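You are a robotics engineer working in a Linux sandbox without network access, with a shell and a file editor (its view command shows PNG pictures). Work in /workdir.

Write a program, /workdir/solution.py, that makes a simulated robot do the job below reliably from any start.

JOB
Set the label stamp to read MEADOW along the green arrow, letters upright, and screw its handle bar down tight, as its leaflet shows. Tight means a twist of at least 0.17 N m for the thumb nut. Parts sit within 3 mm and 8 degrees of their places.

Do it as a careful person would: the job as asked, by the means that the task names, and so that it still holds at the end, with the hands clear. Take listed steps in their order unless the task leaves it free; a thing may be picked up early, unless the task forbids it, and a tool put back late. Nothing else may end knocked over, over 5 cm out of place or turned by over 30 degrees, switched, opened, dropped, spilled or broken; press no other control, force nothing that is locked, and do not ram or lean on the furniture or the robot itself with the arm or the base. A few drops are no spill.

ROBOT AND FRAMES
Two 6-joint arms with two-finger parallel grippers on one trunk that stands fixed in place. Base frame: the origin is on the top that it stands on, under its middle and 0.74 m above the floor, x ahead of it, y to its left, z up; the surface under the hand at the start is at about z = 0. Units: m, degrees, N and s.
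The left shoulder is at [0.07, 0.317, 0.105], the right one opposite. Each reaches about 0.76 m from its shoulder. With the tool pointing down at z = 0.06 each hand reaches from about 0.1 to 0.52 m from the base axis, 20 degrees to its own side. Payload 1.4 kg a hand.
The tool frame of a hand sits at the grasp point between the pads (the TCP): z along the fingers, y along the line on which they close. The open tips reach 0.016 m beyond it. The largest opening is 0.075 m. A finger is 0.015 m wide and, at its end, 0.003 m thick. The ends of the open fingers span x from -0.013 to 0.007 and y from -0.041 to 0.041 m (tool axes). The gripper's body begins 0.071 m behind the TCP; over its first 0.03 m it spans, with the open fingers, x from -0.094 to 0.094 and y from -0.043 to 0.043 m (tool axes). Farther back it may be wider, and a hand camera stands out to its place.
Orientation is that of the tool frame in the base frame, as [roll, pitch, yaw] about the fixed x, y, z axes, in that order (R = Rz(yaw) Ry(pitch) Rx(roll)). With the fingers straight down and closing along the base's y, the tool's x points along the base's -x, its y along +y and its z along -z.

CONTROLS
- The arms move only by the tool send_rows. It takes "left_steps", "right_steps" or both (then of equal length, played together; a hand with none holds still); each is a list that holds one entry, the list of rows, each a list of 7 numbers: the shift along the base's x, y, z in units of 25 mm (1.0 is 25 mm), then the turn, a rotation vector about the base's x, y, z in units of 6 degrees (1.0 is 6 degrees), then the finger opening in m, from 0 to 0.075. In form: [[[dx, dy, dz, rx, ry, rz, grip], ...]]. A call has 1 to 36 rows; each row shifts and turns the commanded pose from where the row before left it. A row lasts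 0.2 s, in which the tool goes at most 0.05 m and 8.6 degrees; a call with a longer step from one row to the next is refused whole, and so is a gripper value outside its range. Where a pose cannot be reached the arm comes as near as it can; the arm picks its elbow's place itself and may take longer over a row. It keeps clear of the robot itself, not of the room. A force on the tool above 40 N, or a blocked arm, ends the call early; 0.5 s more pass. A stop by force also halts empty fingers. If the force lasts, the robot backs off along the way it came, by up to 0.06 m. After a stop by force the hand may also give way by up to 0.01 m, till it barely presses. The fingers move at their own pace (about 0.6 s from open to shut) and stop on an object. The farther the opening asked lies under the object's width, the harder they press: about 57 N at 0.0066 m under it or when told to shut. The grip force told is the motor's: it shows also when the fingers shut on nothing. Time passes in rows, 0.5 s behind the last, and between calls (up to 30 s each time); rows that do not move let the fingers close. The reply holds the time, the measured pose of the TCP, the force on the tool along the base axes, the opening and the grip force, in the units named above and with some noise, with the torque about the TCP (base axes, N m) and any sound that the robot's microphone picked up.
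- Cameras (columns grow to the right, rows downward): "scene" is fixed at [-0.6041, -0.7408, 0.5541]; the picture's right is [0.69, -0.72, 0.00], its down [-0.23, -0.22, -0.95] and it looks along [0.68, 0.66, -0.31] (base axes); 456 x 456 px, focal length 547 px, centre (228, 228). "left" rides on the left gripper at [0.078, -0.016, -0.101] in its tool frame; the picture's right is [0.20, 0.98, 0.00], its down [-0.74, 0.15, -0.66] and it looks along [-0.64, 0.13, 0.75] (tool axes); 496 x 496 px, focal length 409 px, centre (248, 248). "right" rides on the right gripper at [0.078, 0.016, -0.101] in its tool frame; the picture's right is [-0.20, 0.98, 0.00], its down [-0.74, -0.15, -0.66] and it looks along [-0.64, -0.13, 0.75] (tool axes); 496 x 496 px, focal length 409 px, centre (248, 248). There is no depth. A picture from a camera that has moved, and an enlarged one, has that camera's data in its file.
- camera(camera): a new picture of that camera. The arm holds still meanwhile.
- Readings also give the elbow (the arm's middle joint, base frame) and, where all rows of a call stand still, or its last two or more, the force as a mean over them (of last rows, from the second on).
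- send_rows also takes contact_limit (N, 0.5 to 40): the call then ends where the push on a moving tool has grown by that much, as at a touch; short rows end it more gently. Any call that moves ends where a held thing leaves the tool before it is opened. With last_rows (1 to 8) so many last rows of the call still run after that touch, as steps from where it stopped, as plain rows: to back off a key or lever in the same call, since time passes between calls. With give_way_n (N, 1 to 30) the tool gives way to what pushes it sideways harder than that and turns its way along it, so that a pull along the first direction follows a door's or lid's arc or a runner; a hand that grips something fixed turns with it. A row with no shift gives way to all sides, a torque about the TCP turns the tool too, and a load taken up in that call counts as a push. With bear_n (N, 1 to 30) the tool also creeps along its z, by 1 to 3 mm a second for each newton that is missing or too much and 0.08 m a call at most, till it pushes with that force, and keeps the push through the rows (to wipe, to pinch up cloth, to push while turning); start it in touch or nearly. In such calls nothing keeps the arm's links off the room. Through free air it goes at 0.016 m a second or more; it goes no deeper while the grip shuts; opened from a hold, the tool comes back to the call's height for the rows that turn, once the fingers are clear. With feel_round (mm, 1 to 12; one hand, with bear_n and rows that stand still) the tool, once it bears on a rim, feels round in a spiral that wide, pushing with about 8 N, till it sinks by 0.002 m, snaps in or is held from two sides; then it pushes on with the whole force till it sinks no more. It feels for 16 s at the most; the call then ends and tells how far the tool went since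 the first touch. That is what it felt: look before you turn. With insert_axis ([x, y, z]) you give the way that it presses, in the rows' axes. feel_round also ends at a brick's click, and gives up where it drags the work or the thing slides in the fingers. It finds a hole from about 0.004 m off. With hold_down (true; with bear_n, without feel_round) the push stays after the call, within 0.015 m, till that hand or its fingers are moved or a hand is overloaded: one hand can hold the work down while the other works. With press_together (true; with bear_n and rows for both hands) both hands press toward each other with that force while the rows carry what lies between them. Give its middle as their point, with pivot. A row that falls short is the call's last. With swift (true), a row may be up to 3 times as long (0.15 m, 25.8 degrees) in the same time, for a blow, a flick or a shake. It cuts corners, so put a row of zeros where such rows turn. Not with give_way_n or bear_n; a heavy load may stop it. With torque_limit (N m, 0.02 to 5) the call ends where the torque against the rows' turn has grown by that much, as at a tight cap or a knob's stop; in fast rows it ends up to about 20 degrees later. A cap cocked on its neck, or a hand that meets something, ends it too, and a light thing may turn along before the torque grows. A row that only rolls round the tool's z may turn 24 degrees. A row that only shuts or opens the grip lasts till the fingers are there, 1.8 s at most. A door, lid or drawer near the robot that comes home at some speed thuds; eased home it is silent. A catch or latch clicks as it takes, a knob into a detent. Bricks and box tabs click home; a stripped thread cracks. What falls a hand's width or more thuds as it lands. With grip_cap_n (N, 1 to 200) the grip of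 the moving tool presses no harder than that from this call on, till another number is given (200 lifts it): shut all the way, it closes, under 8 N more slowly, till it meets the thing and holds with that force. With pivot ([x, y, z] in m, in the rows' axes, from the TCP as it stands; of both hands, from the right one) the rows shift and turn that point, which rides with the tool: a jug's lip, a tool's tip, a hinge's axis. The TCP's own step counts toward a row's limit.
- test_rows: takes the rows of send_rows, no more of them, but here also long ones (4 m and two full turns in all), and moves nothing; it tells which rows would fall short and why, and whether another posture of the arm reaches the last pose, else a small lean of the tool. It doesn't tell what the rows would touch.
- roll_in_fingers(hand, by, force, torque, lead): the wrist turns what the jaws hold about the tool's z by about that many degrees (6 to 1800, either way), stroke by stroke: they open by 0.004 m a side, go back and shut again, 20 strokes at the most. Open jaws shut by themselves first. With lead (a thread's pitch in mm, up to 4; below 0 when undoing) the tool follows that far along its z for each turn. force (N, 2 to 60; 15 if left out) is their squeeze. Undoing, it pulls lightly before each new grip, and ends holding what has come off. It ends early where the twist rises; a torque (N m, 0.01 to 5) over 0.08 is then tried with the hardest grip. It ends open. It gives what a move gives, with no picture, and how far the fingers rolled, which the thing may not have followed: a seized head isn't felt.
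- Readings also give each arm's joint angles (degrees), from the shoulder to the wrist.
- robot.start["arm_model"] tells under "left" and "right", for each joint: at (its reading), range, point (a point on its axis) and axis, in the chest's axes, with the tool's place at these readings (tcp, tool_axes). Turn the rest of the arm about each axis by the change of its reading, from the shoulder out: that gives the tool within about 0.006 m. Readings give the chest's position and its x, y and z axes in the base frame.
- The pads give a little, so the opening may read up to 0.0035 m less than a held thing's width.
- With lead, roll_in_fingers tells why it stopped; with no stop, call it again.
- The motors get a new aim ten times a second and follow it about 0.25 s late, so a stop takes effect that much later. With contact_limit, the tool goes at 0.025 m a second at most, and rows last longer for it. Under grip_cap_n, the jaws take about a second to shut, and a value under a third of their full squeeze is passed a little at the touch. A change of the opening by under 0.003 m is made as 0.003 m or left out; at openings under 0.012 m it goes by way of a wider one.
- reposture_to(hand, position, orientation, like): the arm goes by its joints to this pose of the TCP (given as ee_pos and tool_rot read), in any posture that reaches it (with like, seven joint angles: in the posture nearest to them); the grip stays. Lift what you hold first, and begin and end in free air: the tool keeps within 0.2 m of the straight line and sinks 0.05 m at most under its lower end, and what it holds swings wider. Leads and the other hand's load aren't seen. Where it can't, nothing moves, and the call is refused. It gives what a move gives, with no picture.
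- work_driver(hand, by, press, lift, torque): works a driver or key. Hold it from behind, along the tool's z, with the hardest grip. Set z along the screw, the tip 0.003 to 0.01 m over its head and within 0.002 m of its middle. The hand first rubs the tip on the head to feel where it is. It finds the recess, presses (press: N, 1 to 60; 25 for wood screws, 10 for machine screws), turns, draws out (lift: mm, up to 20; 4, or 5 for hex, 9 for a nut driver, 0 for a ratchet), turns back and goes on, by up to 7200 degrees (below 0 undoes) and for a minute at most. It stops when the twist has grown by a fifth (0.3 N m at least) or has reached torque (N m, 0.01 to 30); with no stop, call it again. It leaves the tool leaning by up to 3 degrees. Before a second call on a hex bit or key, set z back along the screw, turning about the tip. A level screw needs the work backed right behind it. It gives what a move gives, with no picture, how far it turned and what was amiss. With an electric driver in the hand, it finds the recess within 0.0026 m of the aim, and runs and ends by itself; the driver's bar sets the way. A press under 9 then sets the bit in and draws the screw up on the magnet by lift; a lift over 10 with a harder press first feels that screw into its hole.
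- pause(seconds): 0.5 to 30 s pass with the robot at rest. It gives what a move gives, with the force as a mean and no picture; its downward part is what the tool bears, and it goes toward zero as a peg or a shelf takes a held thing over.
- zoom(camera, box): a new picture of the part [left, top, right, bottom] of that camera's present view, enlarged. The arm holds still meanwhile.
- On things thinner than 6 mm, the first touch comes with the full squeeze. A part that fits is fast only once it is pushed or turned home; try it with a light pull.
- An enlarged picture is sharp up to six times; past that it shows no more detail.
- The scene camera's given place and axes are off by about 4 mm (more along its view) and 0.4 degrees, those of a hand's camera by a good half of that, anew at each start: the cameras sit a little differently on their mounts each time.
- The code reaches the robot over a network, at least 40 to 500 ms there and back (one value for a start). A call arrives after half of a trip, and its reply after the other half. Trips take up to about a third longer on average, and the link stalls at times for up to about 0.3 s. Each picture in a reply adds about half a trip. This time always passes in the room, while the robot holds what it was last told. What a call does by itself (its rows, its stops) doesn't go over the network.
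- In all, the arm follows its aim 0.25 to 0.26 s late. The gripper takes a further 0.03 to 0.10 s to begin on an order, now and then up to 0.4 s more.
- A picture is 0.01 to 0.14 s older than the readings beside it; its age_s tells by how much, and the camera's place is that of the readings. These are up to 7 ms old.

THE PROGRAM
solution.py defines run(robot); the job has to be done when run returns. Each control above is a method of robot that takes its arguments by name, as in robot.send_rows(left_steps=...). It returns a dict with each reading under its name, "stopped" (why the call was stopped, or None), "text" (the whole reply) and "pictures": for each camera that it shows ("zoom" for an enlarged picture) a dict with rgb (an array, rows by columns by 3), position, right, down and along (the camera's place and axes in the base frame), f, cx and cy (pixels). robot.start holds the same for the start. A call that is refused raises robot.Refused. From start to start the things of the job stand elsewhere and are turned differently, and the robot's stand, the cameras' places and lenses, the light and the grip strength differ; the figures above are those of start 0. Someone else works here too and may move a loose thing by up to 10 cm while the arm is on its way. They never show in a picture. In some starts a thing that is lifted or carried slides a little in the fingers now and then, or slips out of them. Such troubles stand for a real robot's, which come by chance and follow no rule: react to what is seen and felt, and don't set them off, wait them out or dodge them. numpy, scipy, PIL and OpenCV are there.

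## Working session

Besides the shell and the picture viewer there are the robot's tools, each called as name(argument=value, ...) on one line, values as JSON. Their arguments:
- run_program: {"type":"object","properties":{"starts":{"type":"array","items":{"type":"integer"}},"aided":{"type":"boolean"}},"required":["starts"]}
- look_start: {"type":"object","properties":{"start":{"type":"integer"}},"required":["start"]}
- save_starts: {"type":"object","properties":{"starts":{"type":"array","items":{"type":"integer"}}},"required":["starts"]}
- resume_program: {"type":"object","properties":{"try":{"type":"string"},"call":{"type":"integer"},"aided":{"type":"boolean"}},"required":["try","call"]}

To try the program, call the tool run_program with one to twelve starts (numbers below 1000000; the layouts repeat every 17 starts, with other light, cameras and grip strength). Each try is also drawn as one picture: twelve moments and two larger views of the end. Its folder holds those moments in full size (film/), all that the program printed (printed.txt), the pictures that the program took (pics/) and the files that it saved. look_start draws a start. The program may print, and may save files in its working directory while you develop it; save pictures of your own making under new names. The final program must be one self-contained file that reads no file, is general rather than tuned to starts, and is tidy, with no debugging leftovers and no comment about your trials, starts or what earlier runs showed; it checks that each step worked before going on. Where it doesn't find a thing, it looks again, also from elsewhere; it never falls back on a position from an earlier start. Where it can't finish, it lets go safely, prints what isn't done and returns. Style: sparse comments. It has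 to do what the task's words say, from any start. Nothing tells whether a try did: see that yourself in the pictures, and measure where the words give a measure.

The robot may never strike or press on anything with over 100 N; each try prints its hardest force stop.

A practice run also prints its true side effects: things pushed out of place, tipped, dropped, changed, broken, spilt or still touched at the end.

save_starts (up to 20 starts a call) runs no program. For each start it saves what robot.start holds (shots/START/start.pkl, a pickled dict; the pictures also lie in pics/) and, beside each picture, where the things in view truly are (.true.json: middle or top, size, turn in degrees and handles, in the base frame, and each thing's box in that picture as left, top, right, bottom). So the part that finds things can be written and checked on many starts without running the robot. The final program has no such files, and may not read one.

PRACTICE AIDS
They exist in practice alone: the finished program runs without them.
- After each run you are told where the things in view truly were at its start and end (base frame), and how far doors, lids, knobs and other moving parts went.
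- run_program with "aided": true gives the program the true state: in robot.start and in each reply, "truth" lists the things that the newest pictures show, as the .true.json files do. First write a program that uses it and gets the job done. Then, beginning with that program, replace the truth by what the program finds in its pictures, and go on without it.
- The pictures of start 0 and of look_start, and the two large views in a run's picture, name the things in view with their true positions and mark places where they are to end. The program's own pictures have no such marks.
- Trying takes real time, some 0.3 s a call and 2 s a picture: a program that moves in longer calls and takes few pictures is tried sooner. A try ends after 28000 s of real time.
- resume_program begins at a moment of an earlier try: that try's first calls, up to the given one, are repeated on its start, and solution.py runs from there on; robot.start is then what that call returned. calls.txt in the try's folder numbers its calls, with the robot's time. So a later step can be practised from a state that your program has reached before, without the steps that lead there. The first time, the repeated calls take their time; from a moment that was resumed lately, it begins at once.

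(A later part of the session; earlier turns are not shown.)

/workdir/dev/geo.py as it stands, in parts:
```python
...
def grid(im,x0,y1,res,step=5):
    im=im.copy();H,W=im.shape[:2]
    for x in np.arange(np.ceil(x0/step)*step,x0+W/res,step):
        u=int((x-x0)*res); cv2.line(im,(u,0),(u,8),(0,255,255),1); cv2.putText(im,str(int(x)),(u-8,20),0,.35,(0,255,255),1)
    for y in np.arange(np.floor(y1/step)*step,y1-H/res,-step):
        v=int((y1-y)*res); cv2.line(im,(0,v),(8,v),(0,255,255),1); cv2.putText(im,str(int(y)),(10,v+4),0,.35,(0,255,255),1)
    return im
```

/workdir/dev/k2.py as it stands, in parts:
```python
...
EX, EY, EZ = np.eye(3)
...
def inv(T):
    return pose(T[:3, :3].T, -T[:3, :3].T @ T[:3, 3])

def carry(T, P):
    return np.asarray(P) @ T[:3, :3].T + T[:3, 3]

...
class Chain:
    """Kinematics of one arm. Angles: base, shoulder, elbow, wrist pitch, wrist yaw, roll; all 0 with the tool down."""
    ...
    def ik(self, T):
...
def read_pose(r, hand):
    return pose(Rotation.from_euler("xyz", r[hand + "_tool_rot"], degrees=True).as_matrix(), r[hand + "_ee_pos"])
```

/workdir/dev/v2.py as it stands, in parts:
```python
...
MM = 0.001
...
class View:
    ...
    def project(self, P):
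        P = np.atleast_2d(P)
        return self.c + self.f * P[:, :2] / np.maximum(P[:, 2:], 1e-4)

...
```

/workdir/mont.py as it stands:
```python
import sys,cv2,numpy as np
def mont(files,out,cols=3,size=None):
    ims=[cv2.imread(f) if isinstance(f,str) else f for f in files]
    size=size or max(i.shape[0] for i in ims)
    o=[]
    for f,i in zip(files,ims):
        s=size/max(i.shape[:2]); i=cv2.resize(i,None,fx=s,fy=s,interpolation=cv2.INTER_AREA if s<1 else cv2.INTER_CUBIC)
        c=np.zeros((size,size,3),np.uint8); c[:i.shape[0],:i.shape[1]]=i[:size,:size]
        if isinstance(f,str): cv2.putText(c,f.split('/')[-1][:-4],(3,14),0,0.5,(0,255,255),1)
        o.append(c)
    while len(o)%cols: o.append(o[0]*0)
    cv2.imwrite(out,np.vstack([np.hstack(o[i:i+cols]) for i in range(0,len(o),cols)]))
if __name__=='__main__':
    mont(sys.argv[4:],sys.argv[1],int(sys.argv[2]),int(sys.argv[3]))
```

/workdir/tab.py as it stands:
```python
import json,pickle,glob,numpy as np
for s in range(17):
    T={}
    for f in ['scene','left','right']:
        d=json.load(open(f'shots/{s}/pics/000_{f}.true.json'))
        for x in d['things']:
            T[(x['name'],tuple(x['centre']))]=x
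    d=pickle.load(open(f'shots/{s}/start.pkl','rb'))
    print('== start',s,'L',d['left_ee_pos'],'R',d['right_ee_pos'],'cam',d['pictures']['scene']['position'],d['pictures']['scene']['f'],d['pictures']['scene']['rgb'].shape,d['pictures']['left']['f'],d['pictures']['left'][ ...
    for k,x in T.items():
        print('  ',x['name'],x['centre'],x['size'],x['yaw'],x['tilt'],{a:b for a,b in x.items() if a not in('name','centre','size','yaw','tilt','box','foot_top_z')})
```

```bash
cd /workdir && python3 tab.py | tail -n +150 | grep -v -e toad -e lantern -e "peg h" -e carton -e " tin" | cut -c1-110; ls shots/5/pics; python3 mont.py m1.png 3 500 start0/pics/000_scene.png shots/5/pics/000_scene.png shots/5/pics/000_left.png shots/14/pics/000_scene.png shots/12/pics/000_scene.png shots/4/pics/000_scene.png
```

```text
== start 10 L [0.3976, 0.2931, 0.1129] R [0.3985, -0.2932, 0.1212] cam [ 0.0185 -0.8297  0.502 ] 577.4 (456, 4
   letter block [0.469, 0.242, 0.017] [0.02, 0.024, 0.034] -24.0 0 {}
   letter block [0.281, -0.007, 0.017] [0.02, 0.024, 0.034] 39.0 0 {}
   letter block [0.469, -0.09, 0.017] [0.02, 0.024, 0.034] -147.0 0 {}
   letter block [0.264, -0.093, 0.017] [0.02, 0.024, 0.034] -79.0 0 {}
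   letter block [0.162, 0.138, 0.017] [0.02, 0.024, 0.034] -73.0 0 {}
   letter block [0.547, 0.24, 0.017] [0.02, 0.024, 0.034] -11.0 0 {}
   handle bar [0.394, -0.308, 0.032] [0.2, 0.03, 0.064] -15.0 0 {}
   thumb nut [0.411, -0.028, 0.007] [0.024, 0.024, 0.014] 27.0 0 {}
   letter holder [0.337, 0.205, 0.009] [0.156, 0.116, 0.018] -90.0 0 {}
   stamp frame [0.352, -0.04, 0.044] [0.2, 0.044, 0.055] -90.0 0 {}
   stamp leaflet [0.612, -0.011, 0.133] [0.42, 0.193, 0.265] -87.0 0 {}
== start 11 L [0.3983, 0.2942, 0.1126] R [0.3976, -0.2951, 0.121] cam [-0.1057 -0.2478  1.3568] 626.4 (456, 45
   letter block [0.136, 0.234, 0.017] [0.02, 0.024, 0.034] 4.0 0 {}
   letter block [0.492, 0.084, 0.017] [0.02, 0.024, 0.034] -109.0 0 {}
   letter block [0.458, 0.25, 0.017] [0.02, 0.024, 0.034] 3.0 0 {}
   letter block [0.435, 0.43, 0.017] [0.02, 0.024, 0.034] -5.0 0 {}
   letter block [0.254, 0.138, 0.017] [0.02, 0.024, 0.034] 23.0 0 {}
   letter block [0.224, -0.008, 0.017] [0.02, 0.024, 0.034] 31.0 0 {}
   handle bar [0.223, -0.195, 0.032] [0.2, 0.03, 0.064] -19.0 0 {}
   thumb nut [0.452, -0.027, 0.007] [0.024, 0.024, 0.014] 178.0 0 {}
   thumb nut [0.379, -0.114, 0.007] [0.024, 0.024, 0.014] -32.0 0 {}
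   letter holder [0.337, 0.305, 0.009] [0.156, 0.116, 0.018] -90.0 0 {}
   stamp frame [0.352, 0.06, 0.044] [0.2, 0.044, 0.055] -90.0 0 {}
   stamp leaflet [0.637, 0.014, 0.133] [0.42, 0.193, 0.265] -91.0 0 {}
== start 12 L [0.3972, 0.2935, 0.1131] R [0.3986, -0.2937, 0.1218] cam [-0.0218 -0.923   0.4029] 455.0 (456, 4
   letter block [0.176, 0.205, 0.017] [0.02, 0.024, 0.034] 129.0 0 {}
   letter block [0.263, -0.014, 0.017] [0.02, 0.024, 0.034] -140.0 0 {}
   letter block [0.228, -0.129, 0.017] [0.02, 0.024, 0.034] 17.0 0 {}
   letter block [0.443, 0.042, 0.017] [0.02, 0.024, 0.034] 22.0 0 {}
   letter block [0.228, 0.022, 0.01] [0.02, 0.024, 0.034] 21.0 90 {}
   letter block [0.448, -0.097, 0.017] [0.02, 0.024, 0.034] 131.0 0 {}
   handle bar [0.463, -0.318, 0.032] [0.2, 0.03, 0.064] -103.0 0 {}
   thumb nut [0.33, -0.339, 0.007] [0.024, 0.024, 0.014] -121.0 0 {}
   thumb nut [0.275, -0.431, 0.007] [0.024, 0.024, 0.014] -32.0 0 {}
   stamp frame [0.352, -0.14, 0.044] [0.2, 0.044, 0.055] -90.0 0 {}
   letter holder [0.333, 0.099, 0.009] [0.156, 0.116, 0.018] -93.0 0 {}
   stamp leaflet [0.617, -0.17, 0.133] [0.42, 0.193, 0.265] -92.0 0 {}
   coir tablet [0.317, 0.67, 0.01] [0.044, 0.044, 0.019] -90.0 0 {}
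== start 13 L [0.3977, 0.2939, 0.1036] R [0.3965, -0.2941, 0.1242] cam [-0.107  -1.3532  0.3763] 626.4 (456, 4
   letter block [0.436, 0.177, 0.017] [0.02, 0.024, 0.034] 23.0 0 {}
   letter block [0.528, 0.117, 0.017] [0.02, 0.024, 0.034] 20.0 0 {}
   letter block [0.421, -0.113, 0.017] [0.02, 0.024, 0.034] -14.0 0 {}
   letter block [0.275, 0.034, 0.017] [0.02, 0.024, 0.034] -44.0 0 {}
   letter block [0.27, -0.013, 0.017] [0.02, 0.024, 0.034] -109.0 0 {}
   handle bar [0.189, -0.49, 0.032] [0.2, 0.03, 0.064] 45.0 0 {}
   thumb nut [0.204, -0.011, 0.007] [0.024, 0.024, 0.014] -175.0 0 {}
   thumb nut [0.199, -0.351, 0.007] [0.024, 0.024, 0.014] -93.0 0 {}
   letter holder [0.337, 0.155, 0.009] [0.156, 0.116, 0.018] -90.0 0 {}
   stamp frame [0.352, -0.09, 0.044] [0.2, 0.044, 0.055] -90.0 0 {}
   stamp leaflet [0.631, -0.149, 0.133] [0.42, 0.193, 0.265] -86.0 0 {}
== start 14 L [0.3972, 0.2932, 0.112] R [0.3996, -0.2941, 0.1212] cam [-0.8354  0.0147  0.6534] 502.6 (456, 45
   letter block [0.226, 0.202, 0.017] [0.02, 0.024, 0.034] 89.0 0 {}
   letter block [0.354, -0.2, 0.017] [0.02, 0.024, 0.034] -38.0 0 {}
   letter block [0.591, -0.209, 0.017] [0.02, 0.024, 0.034] -158.0 0 {}
   letter block [0.114, -0.07, 0.017] [0.02, 0.024, 0.034] 140.0 0 {}
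   letter block [0.249, -0.119, 0.017] [0.02, 0.024, 0.034] 145.0 0 {}
   letter block [0.172, -0.134, 0.017] [0.02, 0.024, 0.034] 43.0 0 {}
   handle bar [0.439, -0.447, 0.032] [0.2, 0.03, 0.064] -75.0 0 {}
   thumb nut [0.505, -0.318, 0.007] [0.024, 0.024, 0.014] 120.0 0 {}
   thumb nut [0.558, -0.259, 0.007] [0.024, 0.024, 0.014] 177.0 0 {}
   stamp frame [0.419, -0.133, 0.044] [0.2, 0.044, 0.055] -45.0 0 {}
   letter holder [0.235, 0.03, 0.009] [0.156, 0.116, 0.018] -45.0 0 {}
   stamp leaflet [0.648, 0.007, 0.133] [0.42, 0.193, 0.265] -48.0 0 {}
== start 15 L [0.3977, 0.2928, 0.1129] R [0.3981, -0.2934, 0.1213] cam [-0.1374 -0.8861  0.476 ] 442.0 (456, 4
   letter block [0.352, 0.276, 0.017] [0.02, 0.024, 0.034] -43.0 0 {}
   letter block [0.523, 0.238, 0.017] [0.02, 0.024, 0.034] 61.0 0 {}
   letter block [0.226, 0.281, 0.017] [0.02, 0.024, 0.034] 55.0 0 {}
   letter block [0.534, 0.163, 0.017] [0.02, 0.024, 0.034] -33.0 0 {}
   letter block [0.446, 0.027, 0.017] [0.02, 0.024, 0.034] 133.0 0 {}
   letter block [0.304, -0.178, 0.017] [0.02, 0.024, 0.034] -169.0 0 {}
   handle bar [0.305, -0.344, 0.032] [0.2, 0.03, 0.064] 11.0 0 {}
   thumb nut [0.435, -0.185, 0.007] [0.024, 0.024, 0.014] 21.0 0 {}
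   thumb nut [0.406, -0.471, 0.007] [0.024, 0.024, 0.014] -26.0 0 {}
   letter holder [0.337, 0.155, 0.009] [0.156, 0.116, 0.018] -90.0 0 {}
   stamp frame [0.352, -0.09, 0.044] [0.2, 0.044, 0.055] -90.0 0 {}
   stamp leaflet [0.64, -0.082, 0.133] [0.42, 0.193, 0.265] -91.0 0 {}
   coir tablet [0.317, 0.72, 0.01] [0.044, 0.044, 0.019] -90.0 0 {}
== start 16 L [0.3969, 0.2937, 0.1124] R [0.3984, -0.2945, 0.1213] cam [ 0.1697 -0.8588  0.3977] 563.8 (456, 4
   letter block [0.209, 0.34, 0.017] [0.02, 0.024, 0.034] -81.0 0 {}
   letter block [0.441, 0.45, 0.017] [0.02, 0.024, 0.034] 98.0 0 {}
   letter block [0.239, -0.017, 0.017] [0.02, 0.024, 0.034] -38.0 0 {}
   letter block [0.227, 0.124, 0.017] [0.02, 0.024, 0.034] 176.0 0 {}
   letter block [0.437, 0.265, 0.017] [0.02, 0.024, 0.034] -37.0 0 {}
   letter block [0.178, 0.021, 0.017] [0.02, 0.024, 0.034] -36.0 0 {}
   handle bar [0.312, -0.315, 0.032] [0.2, 0.03, 0.064] -27.0 0 {}
   thumb nut [0.162, -0.157, 0.007] [0.024, 0.024, 0.014] -23.0 0 {}
   thumb nut [0.428, -0.012, 0.007] [0.024, 0.024, 0.014] 152.0 0 {}
   letter holder [0.337, 0.305, 0.009] [0.156, 0.116, 0.018] -90.0 0 {}
   stamp leaflet [0.602, 0.158, 0.133] [0.42, 0.193, 0.265] -79.0 0 {}
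   stamp frame [0.352, 0.06, 0.044] [0.2, 0.044, 0.055] -90.0 0 {}
000_left.json
000_left.png
000_left.true.json
000_right.json
000_right.png
000_right.true.json
000_scene.json
000_scene.png
000_scene.true.json
```

View /workdir/m1.png

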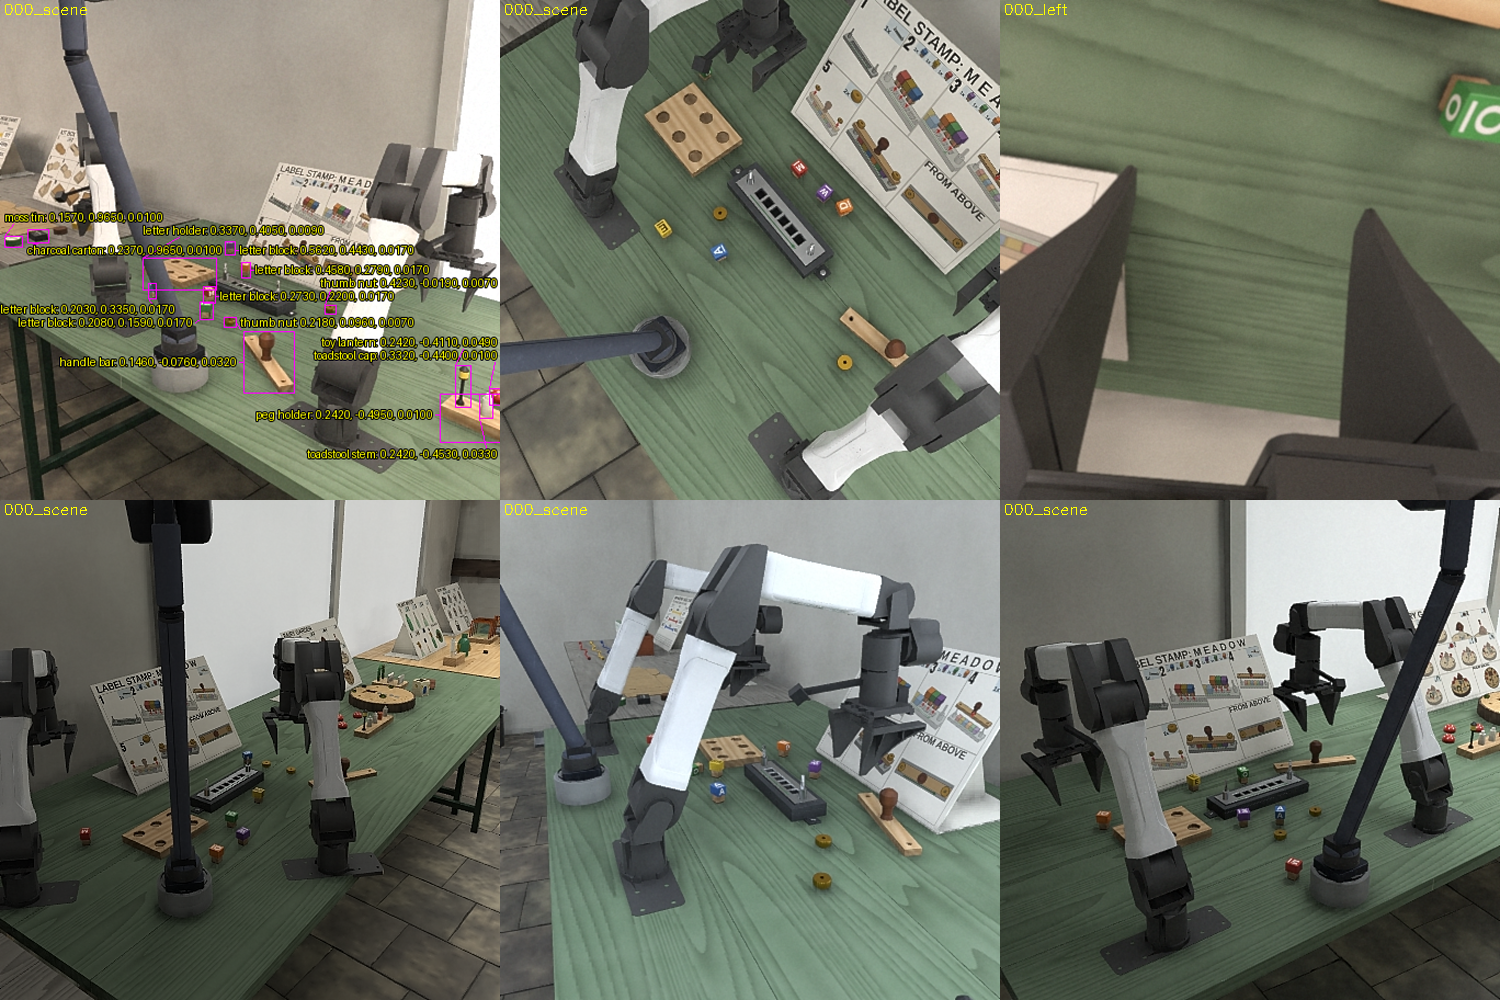

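```bash
cd /workdir && cat > t10.py <<'EOF'
exec(open('t4.py').read().split("if __name__")[0])
from dev.geo import grid
B=pickle.load(open('blk.pkl','rb'))
print([(s,i) for X,s,i,c in B])
def face(v,X,o,u,w,a,b,res=12):
    xs=-a+(np.arange(int(2*a*res))+.5)/res; ys=b-(np.arange(int(2*b*res))+.5)/res
    U,W=np.meshgrid(xs,ys); P=(np.array(o)+U[...,None]*u+W[...,None]*w)*MM
    uv=v.project(carry(X,P.reshape(-1,3))).reshape(*U.shape,2)
    return cv2.remap(v.rgb,*np.float32(uv).transpose(2,0,1),cv2.INTER_CUBIC)[...,::-1]
tops=[];fr=[]
for k in range(6):
    T=[];F=[]
    for X,s,i,c in B:
        if i!=k: continue
        v=View(c); T.append(face(v,X,(0,0,34),EX,EY,11,13,14))
        eye=inv(X)[:3,3]
        if -eye[1]/np.linalg.norm(eye)>.35: F.append(face(v,X,(0,-12,25.8),EX,EZ,11,13,14))
    tops.append(grid(np.uint8(np.mean(T,0)),-11,13,14,2))
    fr.append(grid(np.uint8(np.mean(F,0)),-11,13,14,2) if F else tops[-1]*0)
cv2.imwrite('m1.png',np.vstack([np.hstack(tops),np.hstack(fr)]))
EOF
python3 t10.py; fc-list 2>/dev/null | head; find / -name "*.ttf" 2>/dev/null | head
```

```text
[(5, 0), (5, 1), (5, 2), (5, 3), (5, 5), (2, 0), (2, 1), (2, 2), (2, 3), (2, 4), (2, 5), (16, 0), (16, 1), (16, 2), (16, 3), (16, 4), (16, 5), (12, 1), (12, 2), (12, 3), (12, 5)]
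```

View /workdir/m1.png

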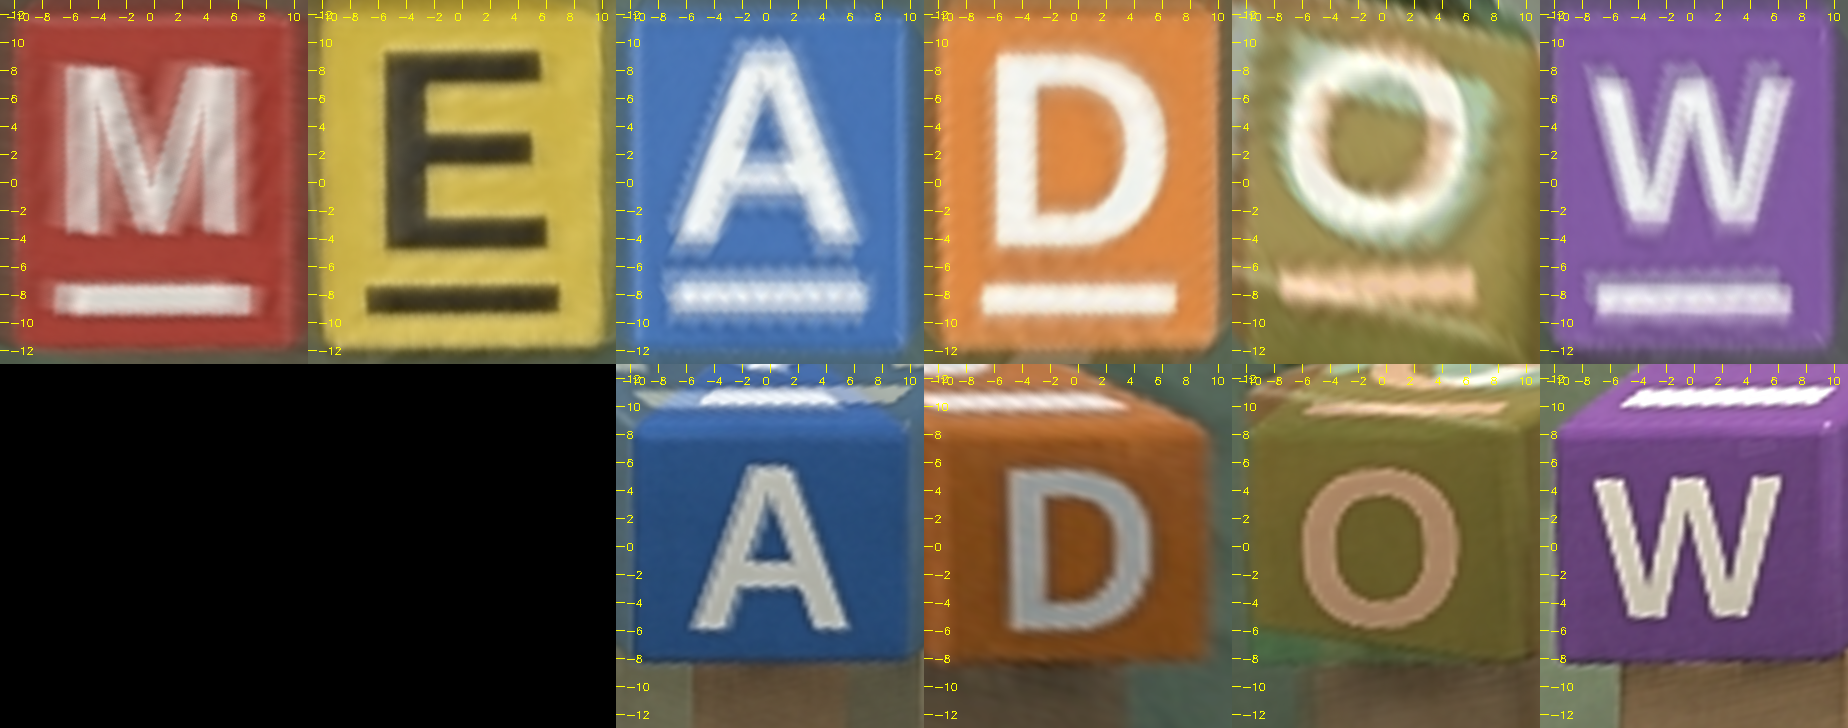

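```bash
cd /workdir && cat dev/e3.py && cat > t11.py <<'EOF'
exec(open('t4.py').read().split("if __name__")[0])
L=pickle.load(open('runs/006_start2/log.pkl','rb'))
st=pickle.load(open('shots/2/start.pkl','rb'))
K={h:Chain(st,h) for h in('left','right')}
print(K['left'].points,K['left'].tcp,K['left'].low,K['left'].high,K['right'].low,K['right'].high)
G=[(e[1],e[2],K[e[1]].ik(read_pose(e[3],e[1])),e[3]['t']) for e in L if e[0]=='go']
print(len(G)); 
prev=None
for h,qc,q,t in G[:14]+G[100:175]:
    if prev is not None: print(h[0],round(t,1),'dc',qc-prev[0],'dq',q-prev[1],'lag',qc-q)
    prev=(qc,q)
print(L[3][3].get('text'))
EOF
python3 t11.py | sed 's/  */ /g'
```

```text
def run(robot):
    fr=[t for t in robot.start['truth'] if t['name']=='stamp frame'][0]; C=np.array(fr['centre'])*[1,1,0]
    rng=np.random.default_rng(1)
    for h,sg in (('right',1),('left',-1)):
        a=A(robot,h); q0=a.q.copy()
        print(a.last['text'][-300:])
        def P(hd,d,z,tilt=0,side=0):
            R=rz(hd)@ry(-tilt)@rx(side)@DOWN
            return pose(R,C+rz(hd)@[d,0,0]+[0,0,z])
        a.go(pose(ry(-8)@DOWN,[0.33,-0.27*sg,0.14]))
        a.goq(a.k.ik(P(90*sg,-0.02,0.125,12)))
        a.go(P(90*sg,-0.01,0.105,8))
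        a.pic()
        qq=a.qc.copy()
        for j in range(6):
            e=np.eye(6)[j]*(0.3 if j<3 else 0.7)
            for k in [1,2,3,4,5,6,5,4,3,2,1,0,-1,-2,-3,-4,-5,-6,-5,-4,-3,-2,-1,0]:
                a.rows([qq+e*k])
                if k in(6,-6,0): a.pic()
        n=0
        while n<16:
            hd=sg*rng.uniform(-30,170); T=P(hd,rng.uniform(-0.06,0.0),rng.uniform(0.11,0.16),rng.uniform(-25,10),rng.uniform(-15,15))
            q=a.k.ik(T)
            if a.k.margin(q)<2: continue
            if min(a.k.fk(a.qc+(q-a.qc)*u)[2,3] for u in np.linspace(0,1,10))<0.10: continue
            a.goq(q); a.pic(); n+=1
        a.goq(q0*[1,1,1,1,1,1]+[0,-5,0,0,0,0])
    dump()
[[0.06 0.3 0.06]
 [0.08 0.3 0.1 ]
 [0.08 0.3 0.37]
 [0.32 0.3 0.43]
 [0.32 0.3 0.35]
 [0.32 0.3 0.35]] [0.28 0.3 0.19] [-173. -88. -88. -178. -88. -118.] [148. 118. 85. -2. 88. 118.] [-148. -88. -88. -178. -88. -118.] [173. 118. 85. -2. 88. 118.]
328
r 7.9 dc [ 34.49 20.57 -22.01 1.56 9.93 54.83] dq [ 34.53 18.11 -19.8 -0.04 8.48 53.51] lag [ 0.38 1.31 -1.35 0.74 0.76 0.72]
r 9.4 dc [ 2.41 4.03 -1.1 -0.54 -3.25 -2.06] dq [ 2.37 4.21 -1.25 0.23 -1.74 -0.82] lag [ 0.42 1.14 -1.19 -0.03 -0.76 -0.53]
r 11.1 dc [0.3 0. 0. 0. 0. 0. ] dq [ 0.32 -0.04 -0.07 -0.04 -0.14 -0.03] lag [ 0.4 1.18 -1.13 0.01 -0.62 -0.49]
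r 12.3 dc [0.3 0. 0. 0. 0. 0. ] dq [ 0.33 -0.01 -0.01 -0.06 -0.07 -0.04] lag [ 0.37 1.19 -1.12 0.07 -0.55 -0.45]
r 13.5 dc [0.3 0. 0. 0. 0. 0. ] dq [ 0.28 0.04 -0.03 -0.01 -0.01 -0.08] lag [ 0.4 1.15 -1.08 0.08 -0.54 -0.38]
r 14.7 dc [0.3 0. 0. 0. 0. 0. ] dq [ 0.35 0.02 -0.12 0.09 -0. -0.05] lag [ 0.35 1.13 -0.96 -0.01 -0.54 -0.33]
r 15.9 dc [0.3 0. 0. 0. 0. 0. ] dq [ 0.31 -0.04 0.1 -0.14 -0.07 -0.02] lag [ 0.34 1.17 -1.06 0.13 -0.47 -0.31]
r 17.2 dc [0.3 0. 0. 0. 0. 0. ] dq [ 0.3 0.05 -0.07 0.01 -0.01 -0.1 ] lag [ 0.34 1.12 -0.99 0.12 -0.46 -0.22]
r 18.9 dc [-0.3 0. 0. 0. 0. 0. ] dq [-0.03 0.02 -0.02 0.02 0.01 0.13] lag [ 0.07 1.1 -0.97 0.09 -0.47 -0.34]
r 20.1 dc [-0.3 0. 0. 0. 0. 0. ] dq [-0.09 0.01 -0.08 0.07 -0. -0.01] lag [-0.14 1.09 -0.88 0.02 -0.47 -0.33]
r 21.3 dc [-0.3 0. 0. 0. 0. 0. ] dq [-0.21 0.1 -0.03 -0. -0.07 0.02] lag [-0.23 0.99 -0.85 0.03 -0.4 -0.35]
r 22.5 dc [-0.3 0. 0. 0. 0. 0. ] dq [-0.04 0.04 -0.06 0.01 -0.01 -0.06] lag [-0.49 0.95 -0.8 0.01 -0.39 -0.29]
r 23.7 dc [-0.3 0. 0. 0. 0. 0. ] dq [-0.21 -0.02 0.05 -0.03 0. 0.01] lag [-0.58 0.97 -0.84 0.04 -0.39 -0.3 ]
r 136.7 dc [-0.3 0. 0. 0. 1.4 0. ] dq [-0.9 0.84 -1.02 -0.46 0.09 -0.07] lag [ 0.02 0.13 0.18 0.5 0.91 -0.23]
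r 138.0 dc [0. 0. 0. 0. 0.7 0. ] dq [ 0.02 0.1 -0.12 0.19 0.56 0. ] lag [ 0. 0.03 0.3 0.31 1.05 -0.23]
r 139.2 dc [0. 0. 0. 0. 0.7 0. ] dq [ 0.04 -0.09 0.12 -0.08 0.78 -0.05] lag [-0.04 0.12 0.17 0.39 0.98 -0.19]
r 140.4 dc [0. 0. 0. 0. 0.7 0. ] dq [-0.03 -0.01 0.04 0. 0.71 0.04] lag [-0.02 0.13 0.14 0.39 0.97 -0.22]
r 141.6 dc [0. 0. 0. 0. 0.7 0. ] dq [ 0.06 0.09 -0.1 0.16 0.41 -0.03] lag [-0.07 0.04 0.23 0.23 1.26 -0.19]
r 143.3 dc [ 0. 0. 0. 0. -0.7 0. ] dq [-0.09 -0.03 0.02 0.01 -0. -0.01] lag [ 0.01 0.07 0.22 0.23 0.56 -0.18]
r 144.5 dc [ 0. 0. 0. 0. -0.7 0. ] dq [ 0.05 0.01 0.01 -0.02 -0.14 0.04] lag [-0.04 0.06 0.21 0.25 -0. -0.22]
r 145.7 dc [ 0. 0. 0. 0. -0.7 0. ] dq [ 0.01 0.03 0. 0.03 -0.22 -0.01] lag [-0.05 0.02 0.21 0.22 -0.49 -0.22]
r 146.9 dc [ 0. 0. 0. 0. -0.7 0. ] dq [-0.05 -0.01 -0.04 0.1 -0.36 -0.05] lag [-0. 0.03 0.25 0.12 -0.83 -0.17]
r 148.2 dc [ 0. 0. 0. 0. -0.7 0. ] dq [-0.03 -0.06 0.11 -0.14 -0.63 0.01] lag [ 0.02 0.09 0.14 0.26 -0.9 -0.17]
r 149.4 dc [ 0. 0. 0. 0. -0.7 0. ] dq [ 0.01 0.04 -0.07 0.08 -0.64 -0. ] lag [ 0.02 0.05 0.21 0.18 -0.96 -0.17]
r 151.1 dc [ 0. 0. 0. 0. -0.7 0. ] dq [ 0.02 -0. 0.05 -0. -0.78 -0.02] lag [-0.01 0.06 0.17 0.18 -0.88 -0.15]
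r 152.3 dc [ 0. 0. 0. 0. -0.7 0. ] dq [-0.07 0.03 -0.07 0.09 -0.63 0.07] lag [ 0.06 0.03 0.23 0.09 -0.94 -0.22]
r 153.5 dc [ 0. 0. 0. 0. -0.7 0. ] dq [ 0.01 -0.01 0.02 -0.05 -0.85 -0.01] lag [ 0.05 0.03 0.21 0.13 -0.79 -0.22]
r 154.7 dc [ 0. 0. 0. 0. -0.7 0. ] dq [ 0.06 -0.06 0.1 -0.07 -0.71 -0.05] lag [-0.02 0.1 0.11 0.2 -0.78 -0.16]
r 155.9 dc [ 0. 0. 0. 0. -0.7 0. ] dq [-0.01 0.04 -0.04 0.05 -0.64 0.03] lag [-0. 0.06 0.15 0.15 -0.84 -0.2 ]
r 157.1 dc [ 0. 0. 0. 0. -0.7 0. ] dq [-0.01 0.02 0.04 -0.01 -0.64 0.03] lag [ 0. 0.04 0.12 0.16 -0.91 -0.22]
r 158.8 dc [0. 0. 0. 0. 0.7 0. ] dq [ 0.09 0.01 -0.01 0. -0.01 -0.09] lag [-0.09 0.03 0.13 0.16 -0.2 -0.13]
r 160.1 dc [0. 0. 0. 0. 0.7 0. ] dq [ 0. 0. -0.06 0.07 0.14 -0.01] lag [-0.09 0.03 0.19 0.09 0.36 -0.13]
r 161.3 dc [0. 0. 0. 0. 0.7 0. ] dq [-0.02 0. 0.03 -0.03 0.14 0.02] lag [-0.07 0.03 0.16 0.12 0.92 -0.14]
r 162.5 dc [0. 0. 0. 0. 0.7 0. ] dq [-0.08 -0.01 -0.01 -0.02 0.79 0.05] lag [ 0. 0.04 0.17 0.13 0.83 -0.19]
r 163.7 dc [0. 0. 0. 0. 0.7 0. ] dq [ 0.02 0.05 -0.09 0.06 0.7 -0.03] lag [-0.02 -0.01 0.27 0.07 0.83 -0.16]
r 164.9 dc [0. 0. 0. 0. 0.7 0. ] dq [-0.03 0.04 0.01 -0.02 0.71 0.03] lag [ 0.02 -0.05 0.26 0.09 0.82 -0.19]
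r 166.6 dc [0. 0. 0. 0. 0. 0.7] dq [ 0.05 -0.05 0.04 -0.06 0.08 0.04] lag [-0.03 -0.01 0.22 0.14 0.74 0.47]
r 167.8 dc [0. 0. 0. 0. 0. 0.7] dq [ 0.04 0.03 -0.02 0. -0.12 0.26] lag [-0.07 -0.04 0.24 0.14 0.85 0.91]
r 169.1 dc [0. 0. 0. 0. 0. 0.7] dq [-0.06 -0.09 0.09 0. 0.02 0.85] lag [-0.02 0.05 0.15 0.14 0.83 0.76]
r 170.3 dc [0. 0. 0. 0. 0. 0.7] dq [-0.04 0.01 0.06 -0.07 0.02 0.83] lag [0.02 0.04 0.09 0.21 0.82 0.63]
r 171.5 dc [0. 0. 0. 0. 0. 0.7] dq [ 0.06 0.03 -0.04 0.04 0.03 0.34] lag [-0.04 0.02 0.13 0.16 0.78 0.99]
r 172.7 dc [0. 0. 0. 0. 0. 0.7] dq [-0.04 -0.03 -0.01 0.03 0.02 0.83] lag [-0. 0.04 0.14 0.13 0.76 0.86]
r 174.4 dc [ 0. 0. 0. 0. 0. -0.7] dq [ 0.07 0.01 -0.02 -0. -0.01 -0.07] lag [-0.07 0.03 0.16 0.14 0.77 0.23]
r 175.6 dc [ 0. 0. 0. 0. 0. -0.7] dq [-0.08 0.04 -0.04 0.07 0.06 -0.01] lag [ 0.01 -0.01 0.19 0.06 0.71 -0.46]
r 176.8 dc [ 0. 0. 0. 0. 0. -0.7] dq [-0.03 -0.03 0.04 -0.06 -0.05 -0.47] lag [ 0.03 0.02 0.15 0.12 0.75 -0.68]
r 178.1 dc [ 0. 0. 0. 0. 0. -0.7] dq [ 0.04 -0.06 0.1 -0.03 0. -0.64] lag [-0.01 0.07 0.05 0.14 0.75 -0.75]
r 179.3 dc [ 0. 0. 0. 0. 0. -0.7] dq [-0.01 0.01 -0.01 0.02 -0. -0.68] lag [ 0. 0.07 0.06 0.13 0.76 -0.77]
r 180.5 dc [ 0. 0. 0. 0. 0. -0.7] dq [-0.03 0.04 -0.06 0.04 0. -0.66] lag [ 0.03 0.03 0.12 0.09 0.76 -0.8 ]
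r 182.2 dc [ 0. 0. 0. 0. 0. -0.7] dq [ 0.06 0.01 0.01 -0.04 -0.04 -1.05] lag [-0.03 0.02 0.11 0.13 0.79 -0.45]
r 183.4 dc [ 0. 0. 0. 0. 0. -0.7] dq [-0.04 0.07 -0.1 0.14 0.09 -0.45] lag [ 0.01 -0.05 0.21 -0.01 0.7 -0.7 ]
r 184.6 dc [ 0. 0. 0. 0. 0. -0.7] dq [ 0.02 -0.05 0.08 -0.07 -0.05 -0.52] lag [-0.01 0. 0.14 0.06 0.75 -0.88]
r 185.8 dc [ 0. 0. 0. 0. 0. -0.7] dq [ 0. -0.01 0.02 -0.02 -0.03 -1. ] lag [-0.02 0.01 0.12 0.08 0.78 -0.58]
r 187.1 dc [ 0. 0. 0. 0. 0. -0.7] dq [-0.01 0.02 -0.03 0.04 0.02 -0.48] lag [-0.01 -0.01 0.15 0.05 0.76 -0.8 ]
r 188.3 dc [ 0. 0. 0. 0. 0. -0.7] dq [-0.09 -0.09 0.08 -0.07 0.06 -0.81] lag [ 0.08 0.08 0.07 0.11 0.7 -0.69]
r 190.0 dc [0. 0. 0. 0. 0. 0.7] dq [ 0.14 0.04 -0.03 -0.01 -0. -0.04] lag [-0.06 0.05 0.1 0.12 0.7 0.05]
r 191.2 dc [0. 0. 0. 0. 0. 0.7] dq [-0.05 0.08 -0.09 0.09 -0.06 0.06] lag [-0.01 -0.04 0.19 0.03 0.76 0.69]
r 192.4 dc [0. 0. 0. 0. 0. 0.7] dq [ 0.03 -0.01 -0. 0.01 0. 0.76] lag [-0.04 -0.02 0.2 0.02 0.76 0.63]
r 193.6 dc [0. 0. 0. 0. 0. 0.7] dq [-0.01 0.04 -0.06 0.06 0.04 0.41] lag [-0.02 -0.06 0.26 -0.04 0.72 0.92]
r 194.9 dc [0. 0. 0. 0. 0. 0.7] dq [ 0.03 -0.04 0.09 -0.11 -0.06 0.85] lag [-0.06 -0.02 0.17 0.07 0.78 0.76]
r 196.1 dc [0. 0. 0. 0. 0. 0.7] dq [-0.03 0.02 -0.08 0.06 0.01 0.82] lag [-0.03 -0.04 0.24 0.02 0.76 0.64]
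r 198.6 dc [ 2.16 -1.3 -0.55 -2.57 -7.12 -19.81] dq [ 1.67 -0.06 -0.17 -1.88 -5.24 -18.29] lag [ 0.46 -1.28 -0.13 -0.67 -1.11 -0.88]
r 202.0 dc [-1.47 -4.09 4.19 3.44 2.47 49.91] dq [-0.36 -3.56 3.09 2.21 0.37 47.78] lag [-0.65 -1.81 0.96 0.56 0.99 1.25]
r 205.7 dc [ -4.26 4.31 -9.65 11.77 2.82 -42.96] dq [ -4.4 1.12 -7.09 11.38 2.89 -40.78] lag [-0.51 1.37 -1.6 0.94 0.91 -0.93]
r 211.6 dc [ 1.83 -12.58 21.94 -24.99 -7.07 79.79] dq [ 0.9 -9.94 19.8 -23.63 -5.25 78.07] lag [ 0.42 -1.27 0.54 -0.42 -0.91 0.79]
r 215.7 dc [ 5.42 7.54 -9.36 7.8 1.1 -53.75] dq [ 5.65 5.24 -7.83 7.04 0.24 -52.24] lag [ 0.2 1.04 -0.99 0.33 -0.06 -0.72]
r 220.6 dc [ -8.4 0.2 -5.12 11.96 11.7 -73.56] dq [ -7.83 0.22 -5.15 11.84 10.95 -73.32] lag [-0.37 1.02 -0.97 0.45 0.69 -0.96]
r 222.6 dc [-1.87 -0.33 0.65 -3.34 3.41 3.39] dq [-1.73 -0.09 0.1 -2.21 2.88 1.66] lag [-0.51 0.78 -0.42 -0.68 1.21 0.76]
r 226.3 dc [ 1.54 -2.53 0.05 -4.06 -11.35 -52.56] dq [ 0.58 -0.23 -0.55 -4.12 -9.43 -50.85] lag [ 0.45 -1.51 0.17 -0.61 -0.7 -0.95]
r 233.3 dc [ 13. 13.61 -6.06 12.04 -26.5 120.08] dq [ 13.02 10.88 -4.73 10.64 -25.85 118.23] lag [ 0.43 1.22 -1.16 0.78 -1.35 0.9 ]
r 238.2 dc [ -5.6 -9.97 8.2 -14.65 15.88 -64.21] dq [ -4.57 -7. 5.96 -12.95 13.72 -62.61] lag [-0.6 -1.74 1.09 -0.91 0.81 -0.7 ]
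r 240.9 dc [ -5.07 -0.99 1.23 5.12 13.89 -12. ] dq [ -5.19 -0.98 1.25 3.7 13.79 -12.03] lag [-0.48 -1.76 1.07 0.52 0.91 -0.68]
r 246.2 dc [ 5.18 -3.12 0.69 -3.61 -13.01 101.81] dq [ 4.12 -3.59 1.36 -2.83 -11.02 100.48] lag [ 0.58 -1.28 0.4 -0.26 -1.08 0.65]
r 249.1 dc [ 2.24 9.17 -10.73 10.86 -4.25 -8.48] dq [ 2.27 6.79 -9.39 9.94 -4.2 -7.07] lag [ 0.56 1.09 -0.94 0.66 -1.14 -0.76]
r 253.8 dc [ -6.45 -13.58 16.68 -13.82 11.03 -45.24] dq [ -5.53 -11.1 14.94 -12.58 9.28 -45.11] lag [-0.36 -1.39 0.8 -0.57 0.61 -0.89]
r 257.3 dc [ 0.7 -0.76 5.62 -9.46 4.46 47.28] dq [ 0.28 -0.49 5.39 -9.13 4.18 45.55] lag [ 0.05 -1.65 1.04 -0.91 0.89 0.84]
r 263.4 dc [ -2.08 20.51 -30.83 20.76 -0.9 -85.54] dq [ -1.57 17.58 -28.61 19.28 0.1 -83.84] lag [-0.45 1.28 -1.19 0.57 -0.11 -0.85]
r 267.2 dc [-39.09 -11.94 11.76 1.52 -1.58 8.07] dq [-39.16 -9.37 9.92 1.53 -1.2 6.63] lag [-0.39 -1.29 0.65 0.56 -0.49 0.59]
l 270.0 dc [ -6.47 -18.75 24.39 -9.78 0. 6.71] dq [ -6.44 -19.03 24.26 -8.51 -1.1 6.4 ] lag [-0.41 -1.01 0.78 -0.72 0.61 0.89]
l 276.5 dc [-42.47 35.71 -45.18 8.4 -8.76 -46.85] dq [-42.64 33.4 -43.06 6.89 -7.41 -44.72] lag [-0.24 1.3 -1.34 0.79 -0.73 -1.23]
l 277.9 dc [-1.83 5.57 -4.69 1.98 2.83 1.48] dq [-1.77 5.53 -4.24 1.86 1.41 0.09] lag [-0.31 1.34 -1.78 0.91 0.69 0.16]
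l 279.6 dc [0.3 0. 0. 0. 0. 0. ] dq [ 0.12 0.01 -0.1 0.11 -0.01 -0.12] lag [-0.13 1.34 -1.68 0.8 0.7 0.29]
l 280.8 dc [0.3 0. 0. 0. 0. 0. ] dq [ 0.1 0.08 -0.69 0.34 0.17 0.02] lag [ 0.06 1.26 -0.99 0.46 0.54 0.27]
l 282.0 dc [0.3 0. 0. 0. 0. 0. ] dq [ 0.09 -0.07 0.11 0.04 0.07 0. ] lag [ 0.27 1.33 -1.1 0.42 0.47 0.26]
l 283.2 dc [0.3 0. 0. 0. 0. 0. ] dq [ 0.18 0.13 -0.2 0.12 -0.06 0.11] lag [ 0.39 1.21 -0.9 0.3 0.53 0.15]
l 284.5 dc [0.3 0. 0. 0. 0. 0. ] dq [ 0.38 -0.05 0.05 -0. -0.01 -0.08] lag [ 0.31 1.25 -0.96 0.3 0.54 0.24]
l 285.7 dc [0.3 0. 0. 0. 0. 0. ] dq [ 0.01 0.01 -0.01 -0.06 0.23 0.09] lag [ 0.59 1.24 -0.95 0.36 0.32 0.15]
l 287.4 dc [-0.3 0. 0. 0. 0. 0. ] dq [ 0.03 0.04 -0.24 0.12 -0.07 -0.02] lag [ 0.26 1.2 -0.71 0.24 0.38 0.16]
l 288.6 dc [-0.3 0. 0. 0. 0. 0. ] dq [-0.05 0.09 -0.08 -0.01 0.01 0.05] lag [ 0.02 1.11 -0.63 0.25 0.38 0.11]
t: 9.4
left_ee_pos: [0.3973, 0.2928, 0.1121]
left_tool_rot: [-179.2, -0.7, -179.5]
left_contact_force: [0.5, 0.1, 0.0]
left_wrist_torque: [-0.01, -0.02, 0.02]
left_grip_width: 0.075
left_grasp_force: 0.0
left_joint angles: [0.7, 25.1, 0.0, 76.8, 78.7, 89.2, 1.1]
left_elbow: [0.1922, 0.298, 0.344]
right_ee_pos: [0.349, -0.0539, 0.1069]
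right_tool_rot: [179.5, 8.5, -89.9]
right_contact_force: [-2.3, -2.7, -0.2]
right_wrist_torque: [0.0, 0.05, 0.03]
right_grip_width: 0.075
right_grasp_force: 0.2
right_joint angles: [42.4, 25.5, 0.0, 76.3, 72.7, 83.4, -47.5]
right_elbow: [0.1591, -0.2101, 0.343]
right joints allow a turn about the tool's z of: [170.0, -70.0]
chest position: [-0.0, 0.0, 0.1049]
chest axes: [[1.0, 0.0, 0.0], [0.0, 1.0, 0.0], [0.0, 0.0, 1.0]]
```

```bash
cd /workdir && cat > t12.py <<'EOF'
exec(open('t4.py').read().split("if __name__")[0])
ims=[]
for s in (5,2,16,12):
    L=pickle.load(open(f'runs/005_start{s}/log.pkl','rb'))
    for t,P,c in L:
        if t['name']=='handle bar' or (t['name']=='stamp leaflet' and s==5): ims.append(c['rgb'][...,::-1].copy()); print(s,t['name'],np.round(P,3),c['f'])
mont(ims[:15],'m1.png',5,380)
EOF
python3 t12.py
```

```text
5 handle bar [ 0.31 -0.31  0.03] 3281.8
5 handle bar [ 0.3  -0.24  0.03] 3281.8
5 handle bar [ 0.29 -0.17  0.03] 3281.8
5 stamp leaflet [0.56 0.01 0.13] 959.3
2 handle bar [ 0.28 -0.48  0.03] 3119.7
2 handle bar [ 0.27 -0.41  0.03] 3119.7
2 handle bar [ 0.25 -0.34  0.03] 3119.7
16 handle bar [ 0.25 -0.28  0.03] 3382.6
16 handle bar [ 0.31 -0.32  0.03] 3382.6
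16 handle bar [ 0.37 -0.35  0.03] 3382.6
12 handle bar [ 0.48 -0.25  0.03] 2729.8
12 handle bar [ 0.46 -0.32  0.03] 2729.8
12 handle bar [ 0.45 -0.39  0.03] 2729.8
```

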